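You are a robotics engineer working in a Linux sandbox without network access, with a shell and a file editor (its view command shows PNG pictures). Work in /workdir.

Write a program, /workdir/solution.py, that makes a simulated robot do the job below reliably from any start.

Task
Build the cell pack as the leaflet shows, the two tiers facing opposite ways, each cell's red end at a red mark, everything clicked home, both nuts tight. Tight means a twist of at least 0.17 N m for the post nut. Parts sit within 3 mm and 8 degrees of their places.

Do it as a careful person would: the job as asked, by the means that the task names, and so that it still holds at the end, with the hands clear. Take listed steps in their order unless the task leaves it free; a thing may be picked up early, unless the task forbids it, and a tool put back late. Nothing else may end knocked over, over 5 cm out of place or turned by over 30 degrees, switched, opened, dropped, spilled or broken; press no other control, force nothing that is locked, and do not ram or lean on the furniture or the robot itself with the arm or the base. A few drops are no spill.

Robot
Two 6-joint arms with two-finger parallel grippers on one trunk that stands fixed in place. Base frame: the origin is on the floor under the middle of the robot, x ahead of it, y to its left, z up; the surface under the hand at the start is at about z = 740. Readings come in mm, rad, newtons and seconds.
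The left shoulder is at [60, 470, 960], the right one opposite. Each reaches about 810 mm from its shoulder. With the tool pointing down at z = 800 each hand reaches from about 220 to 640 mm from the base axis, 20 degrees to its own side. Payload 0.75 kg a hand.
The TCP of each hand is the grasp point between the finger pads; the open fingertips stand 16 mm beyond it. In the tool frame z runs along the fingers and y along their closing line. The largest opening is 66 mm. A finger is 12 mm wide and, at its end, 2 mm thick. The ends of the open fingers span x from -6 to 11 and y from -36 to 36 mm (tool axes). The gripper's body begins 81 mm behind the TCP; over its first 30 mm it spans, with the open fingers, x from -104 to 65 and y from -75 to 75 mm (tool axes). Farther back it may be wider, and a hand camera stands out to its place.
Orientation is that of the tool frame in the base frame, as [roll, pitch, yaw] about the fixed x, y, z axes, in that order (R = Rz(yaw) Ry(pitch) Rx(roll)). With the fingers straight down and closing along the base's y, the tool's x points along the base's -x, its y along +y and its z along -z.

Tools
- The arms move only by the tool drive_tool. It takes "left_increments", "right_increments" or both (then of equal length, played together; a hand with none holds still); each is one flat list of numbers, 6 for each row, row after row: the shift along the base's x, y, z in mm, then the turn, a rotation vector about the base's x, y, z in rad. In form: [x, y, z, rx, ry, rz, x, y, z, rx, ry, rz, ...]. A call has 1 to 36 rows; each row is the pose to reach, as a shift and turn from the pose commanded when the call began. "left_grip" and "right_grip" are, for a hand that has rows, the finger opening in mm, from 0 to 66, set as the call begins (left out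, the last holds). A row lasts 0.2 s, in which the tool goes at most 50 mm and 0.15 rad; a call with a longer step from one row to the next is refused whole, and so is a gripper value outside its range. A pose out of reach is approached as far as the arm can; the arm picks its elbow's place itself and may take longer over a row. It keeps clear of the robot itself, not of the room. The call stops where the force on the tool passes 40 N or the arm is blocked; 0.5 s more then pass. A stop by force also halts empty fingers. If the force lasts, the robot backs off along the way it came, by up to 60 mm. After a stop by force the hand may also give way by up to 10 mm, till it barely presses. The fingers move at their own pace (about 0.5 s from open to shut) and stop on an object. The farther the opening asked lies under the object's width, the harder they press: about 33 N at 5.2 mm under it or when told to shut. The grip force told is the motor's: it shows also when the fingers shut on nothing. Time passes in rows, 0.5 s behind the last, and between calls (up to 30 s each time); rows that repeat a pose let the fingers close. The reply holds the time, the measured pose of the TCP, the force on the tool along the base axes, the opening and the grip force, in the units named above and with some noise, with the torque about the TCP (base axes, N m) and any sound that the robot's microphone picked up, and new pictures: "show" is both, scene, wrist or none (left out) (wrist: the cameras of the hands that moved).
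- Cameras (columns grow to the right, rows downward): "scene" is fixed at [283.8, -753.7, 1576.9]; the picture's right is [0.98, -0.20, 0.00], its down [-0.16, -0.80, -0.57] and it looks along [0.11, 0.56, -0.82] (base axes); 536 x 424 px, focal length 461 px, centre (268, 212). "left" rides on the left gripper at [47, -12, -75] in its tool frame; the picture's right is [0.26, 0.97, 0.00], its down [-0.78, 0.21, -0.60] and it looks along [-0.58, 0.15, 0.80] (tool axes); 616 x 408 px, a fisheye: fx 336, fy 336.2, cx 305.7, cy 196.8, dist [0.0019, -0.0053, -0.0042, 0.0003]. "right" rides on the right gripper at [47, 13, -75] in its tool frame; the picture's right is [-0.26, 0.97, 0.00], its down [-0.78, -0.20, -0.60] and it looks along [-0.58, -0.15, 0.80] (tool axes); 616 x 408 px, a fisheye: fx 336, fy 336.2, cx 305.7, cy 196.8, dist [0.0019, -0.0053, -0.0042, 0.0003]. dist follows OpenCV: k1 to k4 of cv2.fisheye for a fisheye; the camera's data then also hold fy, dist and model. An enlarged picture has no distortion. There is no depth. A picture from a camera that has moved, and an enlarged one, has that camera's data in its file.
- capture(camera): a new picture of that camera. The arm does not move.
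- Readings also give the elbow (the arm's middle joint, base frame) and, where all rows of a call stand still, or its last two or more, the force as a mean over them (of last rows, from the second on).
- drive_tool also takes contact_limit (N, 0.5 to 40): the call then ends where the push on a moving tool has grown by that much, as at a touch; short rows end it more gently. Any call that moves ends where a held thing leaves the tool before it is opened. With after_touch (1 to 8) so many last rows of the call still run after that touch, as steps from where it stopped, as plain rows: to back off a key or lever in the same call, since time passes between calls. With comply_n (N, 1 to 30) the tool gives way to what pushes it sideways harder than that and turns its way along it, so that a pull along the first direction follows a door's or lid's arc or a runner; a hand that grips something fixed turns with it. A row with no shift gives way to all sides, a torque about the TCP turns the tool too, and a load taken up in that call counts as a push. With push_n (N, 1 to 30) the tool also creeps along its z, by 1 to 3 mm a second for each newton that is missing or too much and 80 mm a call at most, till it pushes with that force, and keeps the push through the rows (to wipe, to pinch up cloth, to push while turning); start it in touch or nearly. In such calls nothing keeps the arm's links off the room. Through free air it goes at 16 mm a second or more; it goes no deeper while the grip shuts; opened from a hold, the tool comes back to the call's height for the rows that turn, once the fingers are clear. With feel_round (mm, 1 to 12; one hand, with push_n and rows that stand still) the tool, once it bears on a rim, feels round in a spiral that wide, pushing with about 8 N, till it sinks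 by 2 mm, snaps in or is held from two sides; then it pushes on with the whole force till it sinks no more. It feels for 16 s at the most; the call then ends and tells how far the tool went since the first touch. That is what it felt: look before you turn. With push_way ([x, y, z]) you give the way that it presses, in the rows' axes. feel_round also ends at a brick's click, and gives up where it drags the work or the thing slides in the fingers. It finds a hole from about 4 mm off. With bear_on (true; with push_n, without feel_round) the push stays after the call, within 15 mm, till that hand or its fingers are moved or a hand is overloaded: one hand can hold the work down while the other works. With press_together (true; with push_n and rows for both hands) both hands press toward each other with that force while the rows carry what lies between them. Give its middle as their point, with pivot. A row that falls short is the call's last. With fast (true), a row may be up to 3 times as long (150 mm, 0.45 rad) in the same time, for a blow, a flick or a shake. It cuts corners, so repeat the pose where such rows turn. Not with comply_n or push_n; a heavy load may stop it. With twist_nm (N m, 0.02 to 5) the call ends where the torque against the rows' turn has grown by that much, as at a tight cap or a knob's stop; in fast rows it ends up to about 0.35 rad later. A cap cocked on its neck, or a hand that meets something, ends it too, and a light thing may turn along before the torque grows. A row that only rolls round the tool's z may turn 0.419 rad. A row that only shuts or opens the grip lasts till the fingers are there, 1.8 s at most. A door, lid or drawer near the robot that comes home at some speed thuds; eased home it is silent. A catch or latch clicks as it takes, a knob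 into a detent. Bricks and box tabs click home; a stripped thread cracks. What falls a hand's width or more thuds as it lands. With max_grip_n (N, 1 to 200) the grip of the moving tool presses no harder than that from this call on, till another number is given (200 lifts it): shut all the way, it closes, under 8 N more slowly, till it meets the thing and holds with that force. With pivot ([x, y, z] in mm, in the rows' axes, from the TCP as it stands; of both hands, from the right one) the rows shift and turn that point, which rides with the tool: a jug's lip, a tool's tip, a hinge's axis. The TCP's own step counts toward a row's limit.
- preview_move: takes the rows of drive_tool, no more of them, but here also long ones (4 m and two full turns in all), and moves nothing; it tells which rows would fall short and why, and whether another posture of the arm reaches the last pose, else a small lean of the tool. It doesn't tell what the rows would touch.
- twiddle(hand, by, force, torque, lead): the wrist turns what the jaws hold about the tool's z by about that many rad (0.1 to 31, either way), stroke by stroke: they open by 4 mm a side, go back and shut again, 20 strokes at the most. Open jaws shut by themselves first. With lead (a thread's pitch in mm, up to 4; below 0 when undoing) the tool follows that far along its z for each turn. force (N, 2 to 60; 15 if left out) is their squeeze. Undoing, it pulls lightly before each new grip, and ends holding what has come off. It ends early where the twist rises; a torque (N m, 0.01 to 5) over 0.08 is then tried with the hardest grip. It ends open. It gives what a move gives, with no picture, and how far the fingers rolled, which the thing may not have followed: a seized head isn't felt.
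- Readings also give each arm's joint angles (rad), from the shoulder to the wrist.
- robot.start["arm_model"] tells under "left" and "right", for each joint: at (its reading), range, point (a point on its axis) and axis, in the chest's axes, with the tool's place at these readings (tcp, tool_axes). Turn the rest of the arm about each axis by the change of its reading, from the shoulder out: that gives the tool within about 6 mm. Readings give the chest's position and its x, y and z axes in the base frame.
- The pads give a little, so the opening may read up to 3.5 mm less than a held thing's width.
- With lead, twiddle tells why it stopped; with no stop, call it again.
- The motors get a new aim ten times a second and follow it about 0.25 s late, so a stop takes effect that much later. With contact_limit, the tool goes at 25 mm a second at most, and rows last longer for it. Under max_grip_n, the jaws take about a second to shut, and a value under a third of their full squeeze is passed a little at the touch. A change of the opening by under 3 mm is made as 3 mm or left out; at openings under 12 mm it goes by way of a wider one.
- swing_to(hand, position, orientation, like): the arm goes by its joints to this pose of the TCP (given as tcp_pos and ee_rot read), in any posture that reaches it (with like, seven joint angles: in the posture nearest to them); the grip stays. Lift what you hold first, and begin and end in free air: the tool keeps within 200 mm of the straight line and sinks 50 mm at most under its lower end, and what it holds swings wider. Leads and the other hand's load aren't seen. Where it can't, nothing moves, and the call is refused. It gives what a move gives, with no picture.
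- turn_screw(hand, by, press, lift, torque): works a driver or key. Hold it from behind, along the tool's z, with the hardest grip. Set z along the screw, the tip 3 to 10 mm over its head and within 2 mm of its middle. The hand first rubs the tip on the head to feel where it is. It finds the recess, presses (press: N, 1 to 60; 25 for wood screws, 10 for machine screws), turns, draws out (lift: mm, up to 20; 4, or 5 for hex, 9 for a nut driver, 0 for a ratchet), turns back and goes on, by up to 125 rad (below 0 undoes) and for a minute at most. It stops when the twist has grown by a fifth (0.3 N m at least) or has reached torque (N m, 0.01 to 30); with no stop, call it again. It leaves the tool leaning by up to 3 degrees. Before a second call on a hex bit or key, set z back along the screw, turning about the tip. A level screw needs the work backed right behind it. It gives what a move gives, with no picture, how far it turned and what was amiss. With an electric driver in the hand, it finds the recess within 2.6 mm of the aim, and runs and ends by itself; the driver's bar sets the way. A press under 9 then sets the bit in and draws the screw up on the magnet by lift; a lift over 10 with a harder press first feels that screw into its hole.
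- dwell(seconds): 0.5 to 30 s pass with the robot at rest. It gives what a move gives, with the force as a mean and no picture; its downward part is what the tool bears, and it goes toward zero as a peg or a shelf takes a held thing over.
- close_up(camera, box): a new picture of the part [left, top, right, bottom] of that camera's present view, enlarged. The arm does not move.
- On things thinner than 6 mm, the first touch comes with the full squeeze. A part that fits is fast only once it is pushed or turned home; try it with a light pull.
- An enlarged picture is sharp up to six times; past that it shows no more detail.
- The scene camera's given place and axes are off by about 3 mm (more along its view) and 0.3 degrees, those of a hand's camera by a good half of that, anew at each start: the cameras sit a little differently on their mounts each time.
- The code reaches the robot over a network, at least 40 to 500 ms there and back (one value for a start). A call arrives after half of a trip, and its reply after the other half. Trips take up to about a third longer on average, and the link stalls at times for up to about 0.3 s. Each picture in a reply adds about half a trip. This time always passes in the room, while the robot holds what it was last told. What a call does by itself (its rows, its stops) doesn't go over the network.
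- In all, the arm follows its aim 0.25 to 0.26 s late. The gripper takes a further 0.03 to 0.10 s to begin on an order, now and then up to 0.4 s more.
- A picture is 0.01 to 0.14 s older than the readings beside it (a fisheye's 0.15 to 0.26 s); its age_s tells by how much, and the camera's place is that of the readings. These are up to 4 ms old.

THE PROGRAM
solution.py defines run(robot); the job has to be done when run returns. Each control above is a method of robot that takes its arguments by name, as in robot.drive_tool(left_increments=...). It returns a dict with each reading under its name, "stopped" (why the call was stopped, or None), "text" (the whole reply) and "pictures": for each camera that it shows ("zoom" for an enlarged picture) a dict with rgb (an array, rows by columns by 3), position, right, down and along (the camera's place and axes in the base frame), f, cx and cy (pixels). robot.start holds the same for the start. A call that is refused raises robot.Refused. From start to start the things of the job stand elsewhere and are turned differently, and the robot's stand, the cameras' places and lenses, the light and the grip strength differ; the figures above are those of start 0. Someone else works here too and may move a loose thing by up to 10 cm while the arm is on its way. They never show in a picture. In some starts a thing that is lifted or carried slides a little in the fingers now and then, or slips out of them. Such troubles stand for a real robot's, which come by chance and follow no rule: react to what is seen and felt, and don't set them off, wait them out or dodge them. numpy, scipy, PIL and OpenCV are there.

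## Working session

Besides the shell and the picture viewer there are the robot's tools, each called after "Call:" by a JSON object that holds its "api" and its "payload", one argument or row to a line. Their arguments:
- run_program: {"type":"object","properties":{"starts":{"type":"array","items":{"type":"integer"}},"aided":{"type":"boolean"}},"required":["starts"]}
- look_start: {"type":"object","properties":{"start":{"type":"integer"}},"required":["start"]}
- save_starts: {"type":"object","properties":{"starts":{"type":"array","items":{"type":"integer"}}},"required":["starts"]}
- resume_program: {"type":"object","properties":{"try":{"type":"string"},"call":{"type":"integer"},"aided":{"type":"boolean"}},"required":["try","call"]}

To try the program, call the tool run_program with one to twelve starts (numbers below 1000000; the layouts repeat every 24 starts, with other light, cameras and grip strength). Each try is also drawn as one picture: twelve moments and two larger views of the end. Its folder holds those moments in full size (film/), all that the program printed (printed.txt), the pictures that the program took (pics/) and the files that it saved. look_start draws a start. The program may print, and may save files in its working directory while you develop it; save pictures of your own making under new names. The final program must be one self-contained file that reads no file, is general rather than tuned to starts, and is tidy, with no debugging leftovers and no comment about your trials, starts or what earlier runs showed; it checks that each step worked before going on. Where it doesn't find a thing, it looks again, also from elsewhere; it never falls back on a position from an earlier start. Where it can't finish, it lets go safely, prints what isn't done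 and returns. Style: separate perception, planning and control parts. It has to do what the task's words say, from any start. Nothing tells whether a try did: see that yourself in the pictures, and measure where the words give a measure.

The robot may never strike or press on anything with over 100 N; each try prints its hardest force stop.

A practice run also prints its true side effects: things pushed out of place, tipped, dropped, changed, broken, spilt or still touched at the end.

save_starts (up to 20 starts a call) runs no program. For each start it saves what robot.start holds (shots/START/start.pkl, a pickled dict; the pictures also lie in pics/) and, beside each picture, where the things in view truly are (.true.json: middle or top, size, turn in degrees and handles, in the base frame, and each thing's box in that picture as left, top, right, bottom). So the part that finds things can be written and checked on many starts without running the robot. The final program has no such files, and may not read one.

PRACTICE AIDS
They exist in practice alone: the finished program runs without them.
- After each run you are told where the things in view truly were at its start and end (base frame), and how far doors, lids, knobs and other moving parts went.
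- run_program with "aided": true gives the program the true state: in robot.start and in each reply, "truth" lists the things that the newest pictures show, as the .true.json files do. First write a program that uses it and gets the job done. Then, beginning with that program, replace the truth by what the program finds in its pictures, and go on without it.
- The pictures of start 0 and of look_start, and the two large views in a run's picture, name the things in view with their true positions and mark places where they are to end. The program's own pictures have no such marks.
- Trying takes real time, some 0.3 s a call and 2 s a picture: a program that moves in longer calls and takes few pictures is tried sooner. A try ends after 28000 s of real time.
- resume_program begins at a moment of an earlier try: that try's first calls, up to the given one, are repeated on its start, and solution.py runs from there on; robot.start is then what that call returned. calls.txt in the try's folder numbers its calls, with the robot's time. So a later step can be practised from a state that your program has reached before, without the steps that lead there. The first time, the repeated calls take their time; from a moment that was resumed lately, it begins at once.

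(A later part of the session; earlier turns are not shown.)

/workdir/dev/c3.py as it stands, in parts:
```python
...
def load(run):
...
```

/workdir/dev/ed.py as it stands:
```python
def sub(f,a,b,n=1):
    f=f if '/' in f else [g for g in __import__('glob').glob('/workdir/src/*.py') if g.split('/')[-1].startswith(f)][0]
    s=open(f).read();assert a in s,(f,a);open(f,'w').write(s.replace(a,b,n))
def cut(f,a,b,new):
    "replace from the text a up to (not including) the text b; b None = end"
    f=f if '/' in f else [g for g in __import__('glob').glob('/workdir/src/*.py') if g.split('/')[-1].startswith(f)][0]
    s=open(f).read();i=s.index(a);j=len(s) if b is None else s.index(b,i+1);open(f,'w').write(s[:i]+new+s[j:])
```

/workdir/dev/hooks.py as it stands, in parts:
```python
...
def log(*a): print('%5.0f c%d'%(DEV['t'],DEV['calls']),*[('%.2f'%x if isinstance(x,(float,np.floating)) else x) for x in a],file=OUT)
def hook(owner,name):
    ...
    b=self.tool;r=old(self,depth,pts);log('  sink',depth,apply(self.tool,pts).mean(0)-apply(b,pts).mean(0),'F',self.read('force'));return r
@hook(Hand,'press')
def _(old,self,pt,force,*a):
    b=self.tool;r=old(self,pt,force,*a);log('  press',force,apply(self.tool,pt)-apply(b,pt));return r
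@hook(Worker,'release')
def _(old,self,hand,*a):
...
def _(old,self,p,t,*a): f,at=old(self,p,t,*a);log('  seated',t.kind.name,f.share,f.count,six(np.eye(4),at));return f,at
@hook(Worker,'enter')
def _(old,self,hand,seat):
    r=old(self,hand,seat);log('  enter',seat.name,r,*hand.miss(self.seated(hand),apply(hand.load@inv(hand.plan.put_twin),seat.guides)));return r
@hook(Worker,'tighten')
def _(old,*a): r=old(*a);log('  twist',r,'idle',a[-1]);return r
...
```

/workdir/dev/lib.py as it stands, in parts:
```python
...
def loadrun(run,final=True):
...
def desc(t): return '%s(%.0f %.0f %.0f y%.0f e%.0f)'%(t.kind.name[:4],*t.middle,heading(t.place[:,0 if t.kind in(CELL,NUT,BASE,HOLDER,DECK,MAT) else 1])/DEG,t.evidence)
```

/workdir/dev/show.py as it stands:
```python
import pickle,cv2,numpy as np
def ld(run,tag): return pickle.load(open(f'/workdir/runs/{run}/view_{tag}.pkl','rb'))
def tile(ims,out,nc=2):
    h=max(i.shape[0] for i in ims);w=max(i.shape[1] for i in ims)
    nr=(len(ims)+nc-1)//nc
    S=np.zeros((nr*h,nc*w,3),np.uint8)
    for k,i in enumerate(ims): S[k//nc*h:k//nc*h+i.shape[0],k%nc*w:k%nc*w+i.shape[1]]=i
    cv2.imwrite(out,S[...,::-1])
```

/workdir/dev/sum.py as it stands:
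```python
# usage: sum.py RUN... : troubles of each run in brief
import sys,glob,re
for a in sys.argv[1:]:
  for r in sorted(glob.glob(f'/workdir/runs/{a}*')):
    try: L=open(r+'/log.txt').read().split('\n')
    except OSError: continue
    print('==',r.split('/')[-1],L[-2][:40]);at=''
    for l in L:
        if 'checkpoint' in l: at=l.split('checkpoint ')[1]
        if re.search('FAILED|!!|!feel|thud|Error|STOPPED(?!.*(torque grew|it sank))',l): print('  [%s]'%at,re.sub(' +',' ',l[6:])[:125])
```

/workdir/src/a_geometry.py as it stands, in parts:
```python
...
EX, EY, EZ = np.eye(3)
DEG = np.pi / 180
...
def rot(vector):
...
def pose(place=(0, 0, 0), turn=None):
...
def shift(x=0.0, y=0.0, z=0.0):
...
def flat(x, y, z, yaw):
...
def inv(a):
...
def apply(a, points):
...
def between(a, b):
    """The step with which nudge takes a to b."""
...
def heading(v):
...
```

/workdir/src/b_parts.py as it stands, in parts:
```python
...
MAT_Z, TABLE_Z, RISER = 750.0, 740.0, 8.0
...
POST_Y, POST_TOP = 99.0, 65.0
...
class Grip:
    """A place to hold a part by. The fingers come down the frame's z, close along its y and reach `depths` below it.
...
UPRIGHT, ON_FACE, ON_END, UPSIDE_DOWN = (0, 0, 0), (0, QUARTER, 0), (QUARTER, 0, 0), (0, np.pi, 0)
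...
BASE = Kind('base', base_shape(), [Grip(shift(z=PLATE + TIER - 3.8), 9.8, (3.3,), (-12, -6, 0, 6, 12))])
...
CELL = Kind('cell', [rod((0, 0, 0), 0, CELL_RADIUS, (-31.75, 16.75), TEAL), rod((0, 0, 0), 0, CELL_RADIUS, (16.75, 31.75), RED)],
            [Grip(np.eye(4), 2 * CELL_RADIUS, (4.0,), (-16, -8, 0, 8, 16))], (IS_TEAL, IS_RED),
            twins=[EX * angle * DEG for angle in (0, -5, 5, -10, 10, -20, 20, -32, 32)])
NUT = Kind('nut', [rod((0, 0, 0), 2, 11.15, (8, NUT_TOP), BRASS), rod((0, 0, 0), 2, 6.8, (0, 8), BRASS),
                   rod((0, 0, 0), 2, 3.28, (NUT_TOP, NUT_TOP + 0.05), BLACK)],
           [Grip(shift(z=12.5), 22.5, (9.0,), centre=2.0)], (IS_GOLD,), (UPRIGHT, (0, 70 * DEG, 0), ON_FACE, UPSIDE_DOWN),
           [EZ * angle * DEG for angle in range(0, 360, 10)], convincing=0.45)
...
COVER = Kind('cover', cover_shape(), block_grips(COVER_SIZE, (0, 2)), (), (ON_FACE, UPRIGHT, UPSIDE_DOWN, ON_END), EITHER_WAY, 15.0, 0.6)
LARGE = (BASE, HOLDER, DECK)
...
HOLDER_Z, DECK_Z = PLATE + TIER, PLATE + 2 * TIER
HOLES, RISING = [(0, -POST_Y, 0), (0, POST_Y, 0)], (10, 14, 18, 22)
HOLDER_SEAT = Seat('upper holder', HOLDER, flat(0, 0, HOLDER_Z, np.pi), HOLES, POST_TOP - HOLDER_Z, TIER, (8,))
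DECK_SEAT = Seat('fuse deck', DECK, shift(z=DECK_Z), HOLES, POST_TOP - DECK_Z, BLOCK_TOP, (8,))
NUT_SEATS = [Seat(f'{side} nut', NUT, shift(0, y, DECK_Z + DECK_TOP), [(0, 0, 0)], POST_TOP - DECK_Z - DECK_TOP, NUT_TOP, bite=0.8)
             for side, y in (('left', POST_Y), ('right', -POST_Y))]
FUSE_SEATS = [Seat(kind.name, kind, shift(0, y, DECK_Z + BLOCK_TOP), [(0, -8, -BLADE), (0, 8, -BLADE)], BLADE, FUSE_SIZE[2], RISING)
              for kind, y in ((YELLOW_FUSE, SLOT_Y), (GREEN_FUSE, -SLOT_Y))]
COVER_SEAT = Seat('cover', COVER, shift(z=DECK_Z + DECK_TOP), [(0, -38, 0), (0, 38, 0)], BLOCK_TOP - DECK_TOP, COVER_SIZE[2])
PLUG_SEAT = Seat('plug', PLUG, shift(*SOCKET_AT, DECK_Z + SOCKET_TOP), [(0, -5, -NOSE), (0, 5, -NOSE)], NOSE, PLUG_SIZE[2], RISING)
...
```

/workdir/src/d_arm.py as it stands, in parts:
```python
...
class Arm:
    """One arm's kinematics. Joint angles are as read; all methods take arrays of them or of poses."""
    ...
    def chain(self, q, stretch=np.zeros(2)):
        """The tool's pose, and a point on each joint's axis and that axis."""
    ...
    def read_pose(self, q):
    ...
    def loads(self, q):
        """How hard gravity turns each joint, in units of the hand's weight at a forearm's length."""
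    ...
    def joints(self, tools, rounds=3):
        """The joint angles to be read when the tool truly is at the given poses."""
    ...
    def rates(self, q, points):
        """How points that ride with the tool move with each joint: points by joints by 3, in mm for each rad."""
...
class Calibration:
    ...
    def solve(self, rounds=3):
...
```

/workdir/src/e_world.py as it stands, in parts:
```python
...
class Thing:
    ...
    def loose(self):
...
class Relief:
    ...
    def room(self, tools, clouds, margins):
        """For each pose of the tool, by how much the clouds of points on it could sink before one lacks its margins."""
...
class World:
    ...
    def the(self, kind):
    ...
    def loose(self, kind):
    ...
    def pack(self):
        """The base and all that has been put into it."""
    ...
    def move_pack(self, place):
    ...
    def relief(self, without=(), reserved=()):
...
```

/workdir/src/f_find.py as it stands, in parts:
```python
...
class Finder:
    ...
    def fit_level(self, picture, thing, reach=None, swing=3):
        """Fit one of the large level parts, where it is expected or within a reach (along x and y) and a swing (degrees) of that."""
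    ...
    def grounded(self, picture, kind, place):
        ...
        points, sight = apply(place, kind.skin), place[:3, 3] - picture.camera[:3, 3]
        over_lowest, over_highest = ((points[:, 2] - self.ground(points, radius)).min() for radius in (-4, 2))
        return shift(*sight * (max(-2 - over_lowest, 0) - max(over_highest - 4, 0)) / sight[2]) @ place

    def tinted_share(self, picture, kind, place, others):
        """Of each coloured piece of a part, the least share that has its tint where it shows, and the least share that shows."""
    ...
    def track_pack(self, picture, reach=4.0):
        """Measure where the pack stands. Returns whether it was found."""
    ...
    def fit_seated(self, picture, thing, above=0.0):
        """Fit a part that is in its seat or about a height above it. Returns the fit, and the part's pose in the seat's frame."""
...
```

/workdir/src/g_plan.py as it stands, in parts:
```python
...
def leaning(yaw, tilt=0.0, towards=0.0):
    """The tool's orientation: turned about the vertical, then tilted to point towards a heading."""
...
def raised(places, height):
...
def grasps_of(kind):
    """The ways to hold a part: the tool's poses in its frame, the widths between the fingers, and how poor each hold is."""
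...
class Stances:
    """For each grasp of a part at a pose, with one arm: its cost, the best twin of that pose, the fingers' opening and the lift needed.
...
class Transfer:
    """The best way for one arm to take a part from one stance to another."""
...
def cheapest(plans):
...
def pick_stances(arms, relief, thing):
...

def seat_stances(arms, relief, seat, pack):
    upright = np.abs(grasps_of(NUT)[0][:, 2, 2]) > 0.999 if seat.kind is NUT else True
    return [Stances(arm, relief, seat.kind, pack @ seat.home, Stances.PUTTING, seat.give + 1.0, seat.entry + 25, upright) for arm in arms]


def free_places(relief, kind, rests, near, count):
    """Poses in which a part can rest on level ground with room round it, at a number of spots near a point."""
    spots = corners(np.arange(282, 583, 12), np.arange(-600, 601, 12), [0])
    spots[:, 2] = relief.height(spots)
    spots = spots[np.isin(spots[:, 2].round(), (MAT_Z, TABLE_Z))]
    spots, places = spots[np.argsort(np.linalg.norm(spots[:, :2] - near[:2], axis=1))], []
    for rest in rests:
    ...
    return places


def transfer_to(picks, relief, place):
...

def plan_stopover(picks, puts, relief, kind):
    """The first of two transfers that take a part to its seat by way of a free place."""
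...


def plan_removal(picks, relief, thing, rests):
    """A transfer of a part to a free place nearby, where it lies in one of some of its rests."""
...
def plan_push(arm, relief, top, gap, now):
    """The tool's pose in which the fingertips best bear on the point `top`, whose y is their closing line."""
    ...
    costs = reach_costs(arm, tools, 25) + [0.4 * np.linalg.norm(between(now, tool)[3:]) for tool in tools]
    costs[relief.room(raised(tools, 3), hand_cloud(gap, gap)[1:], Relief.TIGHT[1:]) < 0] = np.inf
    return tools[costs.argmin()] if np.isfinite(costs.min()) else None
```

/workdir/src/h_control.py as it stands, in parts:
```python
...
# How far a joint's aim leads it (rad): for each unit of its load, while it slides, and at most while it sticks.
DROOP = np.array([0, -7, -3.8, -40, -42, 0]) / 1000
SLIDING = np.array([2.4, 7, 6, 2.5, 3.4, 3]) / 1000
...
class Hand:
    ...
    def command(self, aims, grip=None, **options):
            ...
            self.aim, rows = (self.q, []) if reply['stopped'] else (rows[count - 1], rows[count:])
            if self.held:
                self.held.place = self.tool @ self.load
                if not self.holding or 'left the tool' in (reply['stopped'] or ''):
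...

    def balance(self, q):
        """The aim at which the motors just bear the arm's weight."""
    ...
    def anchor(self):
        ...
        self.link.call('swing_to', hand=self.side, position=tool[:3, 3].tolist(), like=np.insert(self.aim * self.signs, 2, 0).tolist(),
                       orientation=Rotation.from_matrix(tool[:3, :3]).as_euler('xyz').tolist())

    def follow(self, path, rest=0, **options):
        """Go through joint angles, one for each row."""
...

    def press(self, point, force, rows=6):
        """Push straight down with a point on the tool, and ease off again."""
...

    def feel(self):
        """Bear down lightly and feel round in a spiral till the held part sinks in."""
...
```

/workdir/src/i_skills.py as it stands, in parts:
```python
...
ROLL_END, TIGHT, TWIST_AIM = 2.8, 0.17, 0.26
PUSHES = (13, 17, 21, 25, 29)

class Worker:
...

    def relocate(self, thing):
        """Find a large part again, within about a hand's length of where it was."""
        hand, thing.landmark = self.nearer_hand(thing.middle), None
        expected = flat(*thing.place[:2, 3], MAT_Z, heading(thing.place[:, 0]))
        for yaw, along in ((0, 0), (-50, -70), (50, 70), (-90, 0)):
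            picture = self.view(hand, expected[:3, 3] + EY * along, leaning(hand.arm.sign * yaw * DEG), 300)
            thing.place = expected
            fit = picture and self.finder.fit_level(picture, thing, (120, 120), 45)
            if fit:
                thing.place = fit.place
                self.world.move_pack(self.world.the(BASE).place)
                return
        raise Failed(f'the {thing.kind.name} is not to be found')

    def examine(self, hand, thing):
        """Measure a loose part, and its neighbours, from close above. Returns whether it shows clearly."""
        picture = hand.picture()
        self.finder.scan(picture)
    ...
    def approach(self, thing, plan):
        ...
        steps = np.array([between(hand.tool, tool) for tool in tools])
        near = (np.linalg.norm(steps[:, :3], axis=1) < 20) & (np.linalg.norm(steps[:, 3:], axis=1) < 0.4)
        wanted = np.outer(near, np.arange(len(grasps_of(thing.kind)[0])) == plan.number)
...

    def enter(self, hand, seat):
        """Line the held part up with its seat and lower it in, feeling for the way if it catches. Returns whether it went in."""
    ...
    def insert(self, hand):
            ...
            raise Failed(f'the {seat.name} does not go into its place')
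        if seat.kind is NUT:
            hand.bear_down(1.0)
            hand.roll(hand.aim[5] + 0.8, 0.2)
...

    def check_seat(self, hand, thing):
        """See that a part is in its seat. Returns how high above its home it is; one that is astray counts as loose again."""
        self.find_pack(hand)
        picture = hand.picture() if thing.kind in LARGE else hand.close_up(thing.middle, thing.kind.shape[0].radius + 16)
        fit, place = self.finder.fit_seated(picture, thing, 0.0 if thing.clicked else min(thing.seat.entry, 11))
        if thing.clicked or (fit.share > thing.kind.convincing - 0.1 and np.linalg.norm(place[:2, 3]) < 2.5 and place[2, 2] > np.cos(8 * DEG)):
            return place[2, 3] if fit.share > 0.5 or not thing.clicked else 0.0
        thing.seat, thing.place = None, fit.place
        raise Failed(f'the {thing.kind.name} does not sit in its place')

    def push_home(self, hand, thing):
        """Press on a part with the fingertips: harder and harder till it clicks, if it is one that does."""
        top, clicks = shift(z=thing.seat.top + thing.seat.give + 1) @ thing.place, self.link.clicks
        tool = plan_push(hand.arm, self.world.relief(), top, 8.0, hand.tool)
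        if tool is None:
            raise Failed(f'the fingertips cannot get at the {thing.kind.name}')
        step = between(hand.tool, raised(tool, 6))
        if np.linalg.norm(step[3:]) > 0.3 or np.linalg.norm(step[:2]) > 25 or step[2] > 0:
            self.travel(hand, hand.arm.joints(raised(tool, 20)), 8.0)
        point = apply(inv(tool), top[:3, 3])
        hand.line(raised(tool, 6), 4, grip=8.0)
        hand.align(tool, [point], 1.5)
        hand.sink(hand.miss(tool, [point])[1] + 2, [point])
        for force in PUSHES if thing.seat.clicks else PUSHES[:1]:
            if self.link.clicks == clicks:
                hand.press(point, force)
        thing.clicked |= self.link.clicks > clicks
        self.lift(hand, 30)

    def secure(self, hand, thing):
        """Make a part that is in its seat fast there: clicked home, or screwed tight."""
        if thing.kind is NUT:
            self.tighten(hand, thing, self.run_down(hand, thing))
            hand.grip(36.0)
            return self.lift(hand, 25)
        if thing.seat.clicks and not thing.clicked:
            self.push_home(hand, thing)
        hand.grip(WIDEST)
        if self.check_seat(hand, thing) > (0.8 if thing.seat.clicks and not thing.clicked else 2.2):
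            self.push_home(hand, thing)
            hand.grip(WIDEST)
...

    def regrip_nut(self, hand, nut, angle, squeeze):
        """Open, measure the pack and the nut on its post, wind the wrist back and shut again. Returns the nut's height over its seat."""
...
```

```bash
cd /workdir; cat > dev/droop.py <<'E'
exec(open('/workdir/dev/lib.py').read())
rows=[];seg=0
for r in sorted(glob.glob(f'/workdir/runs/{sys.argv[1]}*')):
    D=pickle.load(open(r+'/dev.pkl','rb'));A={s:Arm(s,g) for s,(e,g) in D['arms'].items()};T=D['trace']
    for a,b in zip(T,T[1:]):
        if a[1]!=b[1] or len(b[6])<5: continue
        arm=A[b[1]];P=b[6]
        if np.linalg.norm(arm.read_pose(P[-1])[:3,3]-arm.read_pose(P[0])[:3,3])<30 or arm.read_pose(P[-1])[2,3]<800: continue
        tool,pts,axes=arm.chain(b[3]);lev=np.cross(-EZ,axes)
        rows.append((r[-8:]+b[1],b[1],b[5],b[2]-b[3],P[-1]-P[-4],b[3],arm.loads(b[3]),lev@tool[:3,0],lev@tool[:3,1],(lev*(tool[:3,3]-pts)).sum(1)/300))
lead,mv,Q,L,X,Y,P=(np.array([r[k] for r in rows]) for k in range(3,10));cell=np.array([r[2]=='cell' for r in rows]);big=np.array([r[2] in('upper holder','fuse deck') for r in rows]);sg=np.array([1 if r[1]=='left' else -1 for r in rows])
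names=sorted({r[0] for r in rows});G=np.array([[r[0]==n for n in names] for r in rows])*1.
for j in range(0,6):
    m=np.abs(mv[:,j])>0.02
    F=np.stack([L[:,j],X[:,j],Y[:,j]*sg,Y[:,j],Q[:,j]-Q[:,j].mean(),np.sign(mv[:,j])],1)
    for name,F in (('base',F),('+const',np.hstack([F,G])),('+gain',np.hstack([F,G*L[:,j:j+1]]))):
        c=np.linalg.solve(F[m].T@F[m]+0.02*np.eye(F.shape[1]),F[m].T@lead[m,j]);res=lead[m,j]-F[m]@c
        if j>2 or name=='base': print(j,m.sum(),name,(c*1000).round(0 if name!='base' else 1)[0 if name=='base' else 6:],'rms',(res.std()*1000).round(1))
E
python3 dev/droop.py 040
```

```text
0 196 base [ 0.   0.   0.   0.  -0.3  2.9] rms 2.4
1 230 base [-5.5  0.7  1.4  0.6 -3.4 21.5] rms 11.3
2 242 base [-3.6 -1.5  0.3 -0.4  0.1  7.1] rms 5.2
3 175 base [-18.1   1.2   0.5   0.3   1.    2.7] rms 2.9
3 175 +const [-1.  0. -1. -0. -2. -0.  0. -0.] rms 2.8
3 175 +gain [  7.   1. -10.   0.  -6.  -0.  14. -19.] rms 2.8
4 196 base [-14.3   1.7   0.8  -0.3   2.6   2.8] rms 4.1
4 196 +const [ 1.  1. -1. -1.  1. -0.  1. -0.] rms 4.0
4 196 +gain [ -0. -10. -15.  10.  -2. -11.  14.   0.] rms 4.0
5 294 base [-0.   1.2 -0.5 -0.1  0.3  3.7] rms 4.0
5 294 +const [ 1.  1. -1.  1.  0.  1. -1.  1.] rms 4.0
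5 294 +gain [-0. -0.  0. -0. -0. -0. -0. -0.] rms 4.0
```

```bash
cd /workdir; grep -ah 'seated cell' runs/040*/log.txt | sed 's/.*seated cell//; s/\[/ /; s/\]//' | awk '{printf "%.1f ",$5}'
cat > /tmp/e.py <<'E'
import sys;sys.path.insert(0,'/workdir/dev')
from ed import *
sub('h',"[0, -7, -3.8, -40, -42, 0]","[0, -7, -3.8, -19, -22, 0]")
cut('h','''            if self.held:
                self.held.place''','    def balance','''            self.check_hold()

    def check_hold(self):
        if self.held:
            self.held.place = self.tool @ self.load
            if not self.holding or 'left the tool' in (self.link.reply['stopped'] or ''):
                self.hold_gap = np.inf
                raise Failed(f'the {self.held.kind.name} slipped out of the fingers')

''')
sub('h','''as_euler('xyz').tolist())
''','''as_euler('xyz').tolist())
        self.check_hold()
''')
cut('h','    def press(self','    def feel','''    def press(self, goal, point, forces):
        """Push a point on the tool straight down to a goal pose, harder and harder till there is a click, and ease off again."""
        q, clicks = self.arm.joints(goal), self.link.clicks
        lead = -self.arm.rates(q, [point])[0, :, 2] / 1000 / STIFFNESS
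        for force in forces:
            self.command(np.linspace(self.aim, self.balance(q) + force * lead, 6)[1:])
            if self.link.clicks > clicks or self.link.reply['stopped']:
                break
        self.command(np.linspace(self.aim, self.balance(self.q), 4)[1:])

''')
sub('b',"(10, 14, 18, 22)","(10, 15, 20, 25)")
sub('b',"TIER, (8,))","TIER, (14,))");sub('b',"BLOCK_TOP, (8,))","BLOCK_TOP, (14,))")
sub('b',"[Grip(shift(z=12.5), 22.5, (9.0,), centre=2.0)]","[Grip(shift(z=12.5), 22.5, (9.0,), centre=2.0), Grip(pose(EZ * 12.5, rot(ON_FACE)), 22.5, (7.0,)),\n            Grip(pose(EZ * 12.5, rot(UPSIDE_DOWN)), 22.5, (3.3,))]")
sub('i',"PUSHES = (13, 17, 21, 25, 29)","PUSHES = (12, 17, 22, 26, 30, 34)")
cut('i','    def enter(self','        if seat.kind is NUT:\n            hand.bear','''    def enter(self, hand, seat, offset):
        """Line the held part up with its seat and lower it in, feeling for the way if it catches. Returns how high its guides stay."""
        def caught():
            return hand.miss(mouth, guides)[1] > -seat.bite

        guides = self.gauge(hand)
        hand.line(self.seated(hand, seat.entry + 7), 5)
        hand.settle(self.seated(hand, seat.entry + 6), guides, 2.5)
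        if seat.kind is not CELL:
            guides = self.gauge(hand)
        mouth = shift(y=offset) @ self.seated(hand, seat.entry)
        hand.align(mouth, guides, 1.2 if seat.kind is CELL else 0.35)
        hand.sink(hand.miss(mouth, guides)[1] + 7, guides)
        if caught():
            hand.press(raised(mouth, -5), guides.mean(0), [7])
        if caught():
            hand.feel()
        if not caught() and seat.kind is not NUT:
            hand.line(self.seated(hand, seat.give), 3.5, rest=1)
            if seat.kind is not CELL:
                self.measure_load(hand)
        home = self.world.the(BASE).place @ seat.home
        return (apply(hand.held.place @ inv(hand.plan.put_twin), seat.guides) - apply(home, seat.guides))[:, 2]

    def insert(self, hand):
        """Put the held part into its seat and let go of it. A cover that rides on one end is tried farther towards that end."""
        thing, seat, offset, clicks = hand.held, hand.plan.seat, 0.0, self.link.clicks
        self.travel(hand, hand.arm.joints(self.seated(hand, seat.entry + 20)))
        for _ in range(5):
            heights = self.enter(hand, seat, offset)
            if (heights.mean() if seat.kind is CELL else heights.max()) < seat.entry - seat.bite:
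                break
            if seat.kind is COVER and np.ptp(heights) > 4:
                offset += 1.2 * np.sign(heights[1] - heights[0])
            self.lift(hand, seat.entry + 15 - heights.min())
        else:
            raise Failed(f'the {seat.name} does not go into its place')
        if seat.forces and self.link.clicks == clicks:
            hand.press(self.seated(hand), apply(hand.load @ inv(hand.plan.put_twin), seat.guides.mean(0)), seat.forces)
        thing.clicked = self.link.clicks > clicks
''')
cut('i','    def check_seat','    def regrip_nut','''    def check_seat(self, hand, thing):
        """See that a part is in its seat. Returns how high above its home it is; one that is astray counts as loose again."""
        seat = thing.seat
        self.find_pack(hand)
        picture = hand.picture() if thing.kind in LARGE else hand.close_up(thing.middle, thing.kind.shape[0].radius + 16)
        fit, place = self.finder.fit_seated(picture, thing, min(seat.entry, 11))
        if fit.share > thing.kind.convincing - 0.1 and np.linalg.norm(place[:2, 3]) < 2.5 and place[2, 2] > np.cos(8 * DEG) \\
                and place[2, 3] < (seat.entry + 1 if thing.kind is NUT else seat.give + 4):
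            return place[2, 3]
        thing.seat, thing.place = None, fit.place
        raise Failed(f'the {thing.kind.name} does not sit in its place')

    def push_home(self, hand, thing, along):
        """Press with the fingertips on a part, a share of its length off its middle: till it clicks, if it is one that does."""
        seat, clicks = thing.seat, self.link.clicks
        top = shift(z=seat.top) @ thing.place @ shift(*along * np.diff(seat.guides, axis=0)[0] * (thing.kind in (CELL, COVER)))
        tool = plan_push(hand.arm, self.world.relief(), top, 8.0, hand.tool)
        if tool is None:
            raise Failed(f'the fingertips cannot get at the {thing.kind.name}')
        point, touch = apply(inv(tool), top[:3, 3]), raised(tool, seat.give + 2)
        step = between(hand.tool, raised(touch, 6))
        if np.linalg.norm(step[3:]) > 0.3 or np.linalg.norm(step[:2]) > 25 or step[2] > 0:
            self.travel(hand, hand.arm.joints(raised(touch, 20)), 8.0)
            self.finder.track_pack(hand.picture())
        hand.line(raised(touch, 6), 4, grip=8.0)
        hand.align(touch, [point], 1.2)
        hand.sink(hand.miss(touch, [point])[1] + 2, [point])
        hand.press(tool, point, PUSHES if seat.clicks else PUSHES[1:2])
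        thing.clicked = self.link.clicks > clicks
        self.lift(hand, 30)

    def secure(self, hand, thing):
        """Make a part that is in its seat fast there: clicked home, lying flat, or screwed tight."""
        if thing.kind is NUT:
            self.tighten(hand, thing, self.run_down(hand, thing))
            hand.grip(36.0)
            return self.lift(hand, 25)
        for along in (0, 0.25, -0.25):
            if not thing.clicked and (thing.seat.clicks or along):
                self.push_home(hand, thing, along)
            if thing.clicked:
                return
            self.view(hand, thing.middle, leaning(0, 30 * DEG, -hand.arm.sign * 20 * DEG), 170)
            if self.check_seat(hand, thing) < (0.7 if thing.seat.clicks else 2.0):
                return
        raise Failed(f'the {thing.seat.name} is not home')

''')
sub('i','''            self.finder.track_pack(hand.picture())
''','')
sub('g',"costs[relief.room(raised(tools, 3),","costs[relief.room(raised(tools, 1),")
sub('f','''for radius in (-4, 2))
''','''for radius in (-4, 2))
        if kind is COVER:
            over_lowest = max(over_lowest, points[:, 2].min() - MAT_Z)
''')
cut('i','    def relocate','    def examine','''    def relocate(self, thing):
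        """Find a large part again, near where it was, on the mat or on the pack."""
        thing.landmark, last = None, thing.place
        for yaw, along in ((0, 0), (-50, -70), (50, 70), (-90, 0), (0, -200), (0, 200)):
            centre = last[:3, 3] * [1, 1, 0] + [0, along, MAT_Z]
            hand = self.nearer_hand(centre)
            picture = self.view(hand, centre, leaning(hand.arm.sign * yaw * DEG), 300)
            for level in sorted({MAT_Z, MAT_Z if thing.kind is BASE else self.world.the(BASE).place[2, 3] + POST_TOP - 10}):
                thing.place = flat(*centre[:2], level, heading(last[:, 0]))
                fit = picture and self.finder.fit_level(picture, thing, (120, 120), 45)
                if fit:
                    thing.place = fit.place
                    return self.world.move_pack(self.world.the(BASE).place)
        thing.place = last
        raise Failed(f'the {thing.kind.name} is not to be found')

''')
cut('g','def plan_stopover','def plan_removal','''def plan_stopover(picks, puts, relief, kind, direct):
    """The first of two transfers that take a part to its seat by way of a free place; unless `direct`, one that stands it up more."""
    plans, askew = [], 10 * np.arccos(np.clip(-grasps_of(kind)[0][:, 2, 2], -1, 1))
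    rests = [rest for rest in kind.rests if kind is not NUT or rest[2, 2] > (0.9 if direct else -0.5)]
    for place in free_places(relief, kind, rests, np.array([370, 0]), 7 if direct else 3):
        first = transfer_to(picks, relief, place)
        if first:
            onward = [(put.arm, put.costs if direct else askew) for put in puts]
            first.cost += min((Stances(arm, relief, kind, place, Stances.PICKING[:1], 1.0, wanted=np.isfinite(costs)).costs + costs).min()
                              for arm, costs in onward)
            plans.append(first)
    return cheapest(plans)


''')
sub('j','''            plan = plan_stopover(picks, puts, relief, seat.kind) \\
                or plan_removal(picks, relief, thing, [rest for rest in seat.kind.rests if rest[2, 2] > thing.place[2, 2] + 0.5])''','''            plan = plan_stopover(picks, puts, relief, seat.kind, True) or plan_stopover(picks, puts, relief, seat.kind, False)''')
cut('g','def seat_stances','def free_places','''def seat_stances(arms, relief, seat, pack):
    """The stances in a seat. The more upright the hand, the surer its aim; a nut it has to hold quite upright."""
    tilts = np.arccos(np.clip(-grasps_of(seat.kind)[0][:, 2, 2], -1, 1))
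    wanted = tilts < {NUT: 2, COVER: 46}.get(seat.kind, 180) * DEG
    stances = [Stances(arm, relief, seat.kind, pack @ seat.home, Stances.PUTTING, seat.give + 1.0, seat.entry + 25, wanted) for arm in arms]
    for stance in stances:
        stance.costs = stance.costs + (seat.kind is not CELL) * tilts ** 2
    return stances


''')
sub('i',"np.linalg.norm(steps[:, 3:], axis=1) < 0.4)","np.linalg.norm(steps[:, 3:], axis=1) < 0.5)")
H='/workdir/dev/hooks.py'
cut(H,"@hook(Hand,'press')","@hook(Worker,'release')",'''@hook(Hand,'press')
def _(old,self,goal,pt,forces):
    b=self.tool;c=DEV['calls'];old(self,goal,pt,forces);log('  press',forces[DEV['calls']-c-2],apply(self.tool,pt)-apply(goal,pt),'from',apply(b,pt)-apply(goal,pt))
''')
cut(H,"@hook(Worker,'enter')","@hook(Worker,'tighten')",'''@hook(Worker,'enter')
def _(old,self,hand,seat,offset):
    r=old(self,hand,seat,offset);log('  enter',seat.name,offset,r,'!!' if (r.mean() if seat.kind is CELL else r.max())>=seat.entry-seat.bite else '');return r
''')
E
python3 /tmp/e.py; cat > /tmp/t.py <<'E'
exec(open('/workdir/dev/lib.py').read())
import time
tilt=lambda t:round(np.arccos(-t[2,2])/DEG)
def chain(W,arms,t,seat):
    puts=seat_stances(arms,W.relief([t]),seat,W.the(BASE).place)
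    for k in range(4):
        t0=time.time();R=W.relief([t]);picks=pick_stances(arms,R,t);p=cheapest(Transfer(a,b) for a,b in zip(picks,puts));done=p is not None
        p=p or plan_stopover(picks,puts,R,t.kind,True) or plan_stopover(picks,puts,R,t.kind,False)
        if p is None: print('none');return
        print(' ',p.arm.side,'%.1f'%p.cost,tilt(t.place@p.pick_twin@p.grasp),tilt(p.goal@p.put_twin@p.grasp),p.goal[:3,3],p.goal[2,2].round(1),'%.1fs'%(time.time()-t0));t.place=p.goal
        if done: return
for run in ('040_start0','040_start1'):
    A,pics,W=loadrun(run);arms=list(A.values());print(run);chain(W,arms,W.loose(NUT)[0],NUT_SEATS[1])
    c=W.the(COVER);print(desc(c));chain(W,arms,c,COVER_SEAT)
    for s in FUSE_SEATS+[PLUG_SEAT]: print(s.name);chain(W,arms,W.the(s.kind),s)
E
python3 /tmp/t.py
```

```text
-0.2 -0.6 -0.6 -0.9 -0.6 -1.2 -0.9 -1.8 -2.1 -0.1 -2.4 1.3 -0.8 -0.3 -1.4 4.4 0.0 -0.9 0.0 -1.1 -0.7 -0.7 -0.3 -1.2 -0.0 1.3 -0.6 -0.7 0.5 -0.4 -0.5 2.6 -1.1 -0.6 -1.9 -0.8 -1.6 -0.1 -2.1 -0.3 -0.1 -0.5 -0.4 -0.6 -0.7 040_start0
  right 12.6 52 38 [282.    51.48 751.2 ] 0.0 0.8s
  left 3.2 45 45 [ 390. -144.  750.] 1.0 0.2s
  right 0.0 0 0 [480.39 -94.34 806.97] 1.0 0.2s
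cove(384 -13 762 y-99 e0)
  right 3.8 45 45 [ 458.1 -156.   790. ] 0.0 1.1s
  right 2.1 52 37 [480.33   4.66 806.9 ] 1.0 0.2s
yellow fuse
  right 9.2 2 0 [282.     4.9  744.45] 0.0 1.5s
  left 9.1 0 0 [282.    55.1  744.45] 0.0 2.6s
  left 9.1 0 0 [282.    55.1  744.45] 0.0 2.7s
  left 9.1 0 0 [282.    55.1  744.45] 0.0 2.7s
green fuse
  right 9.6 9 8 [282.   -55.1  744.45] 0.0 2.0s
  right 9.0 0 0 [282.   -55.1  744.45] 0.0 2.6s
  right 9.0 0 0 [282.   -55.1  744.45] 0.0 2.7s
  right 9.0 0 0 [282.   -55.1  744.45] 0.0 2.8s
plug
  right 2.7 30 60 [452.33 -51.35 817.84] 1.0 0.2s
040_start1
  left 5.5 8 13 [366.    -3.27 757.79] 0.3 3.5s
  right 2.0 40 30 [294.   0. 740.] 1.0 0.4s
  right 1.0 0 0 [477.24 -54.96 806.52] 1.0 0.3s
cove(293 -326 752 y90 e0)
  right 3.7 36 52 [ 482.1 -120.   790. ] 0.0 2.4s
  right 2.2 52 38 [470.93  43.83 806.88] 1.0 0.2s
yellow fuse
  left 8.2 9 0 [294.    4.9 754.4] 0.0 1.6s
  right 8.1 0 0 [366.   -7.1 764.4] 0.0 3.5s
  right 8.1 0 0 [366.   -7.1 764.4] 0.0 3.4s
  right 8.1 0 0 [366.   -7.1 764.4] 0.0 3.3s
green fuse
  left 9.1 8 8 [282.    55.1  744.45] 0.0 2.1s
  left 9.1 0 0 [282.    55.1  744.45] 0.0 3.2s
  left 9.1 0 0 [282.    55.1  744.45] 0.0 3.2s
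  left 9.1 0 0 [282.    55.1  744.45] 0.0 3.5s
plug
  left 4.3 37 52 [446.56 -13.88 817.68] 1.0 0.2s
```

```bash
cd /workdir; ls; wc -l src/*.py; cat /tmp/t.py
```

```text
dev
pics
runs
shots
solution.py
src
start0
v
   152 src/a_geometry.py
   193 src/b_parts.py
   290 src/c_vision.py
   186 src/d_arm.py
   122 src/e_world.py
   309 src/f_find.py
   241 src/g_plan.py
   236 src/h_control.py
   447 src/i_skills.py
   188 src/j_job.py
  2364 total
exec(open('/workdir/dev/lib.py').read())
import time
tilt=lambda t:round(np.arccos(-t[2,2])/DEG)
def chain(W,arms,t,seat):
    puts=seat_stances(arms,W.relief([t]),seat,W.the(BASE).place)
    for k in range(4):
        t0=time.time();R=W.relief([t]);picks=pick_stances(arms,R,t);p=cheapest(Transfer(a,b) for a,b in zip(picks,puts));done=p is not None
        p=p or plan_stopover(picks,puts,R,t.kind,True) or plan_stopover(picks,puts,R,t.kind,False)
        if p is None: print('none');return
        print(' ',p.arm.side,'%.1f'%p.cost,tilt(t.place@p.pick_twin@p.grasp),tilt(p.goal@p.put_twin@p.grasp),p.goal[:3,3],p.goal[2,2].round(1),'%.1fs'%(time.time()-t0));t.place=p.goal
        if done: return
for run in ('040_start0','040_start1'):
    A,pics,W=loadrun(run);arms=list(A.values());print(run);chain(W,arms,W.loose(NUT)[0],NUT_SEATS[1])
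    c=W.the(COVER);print(desc(c));chain(W,arms,c,COVER_SEAT)
    for s in FUSE_SEATS+[PLUG_SEAT]: print(s.name);chain(W,arms,W.the(s.kind),s)
```

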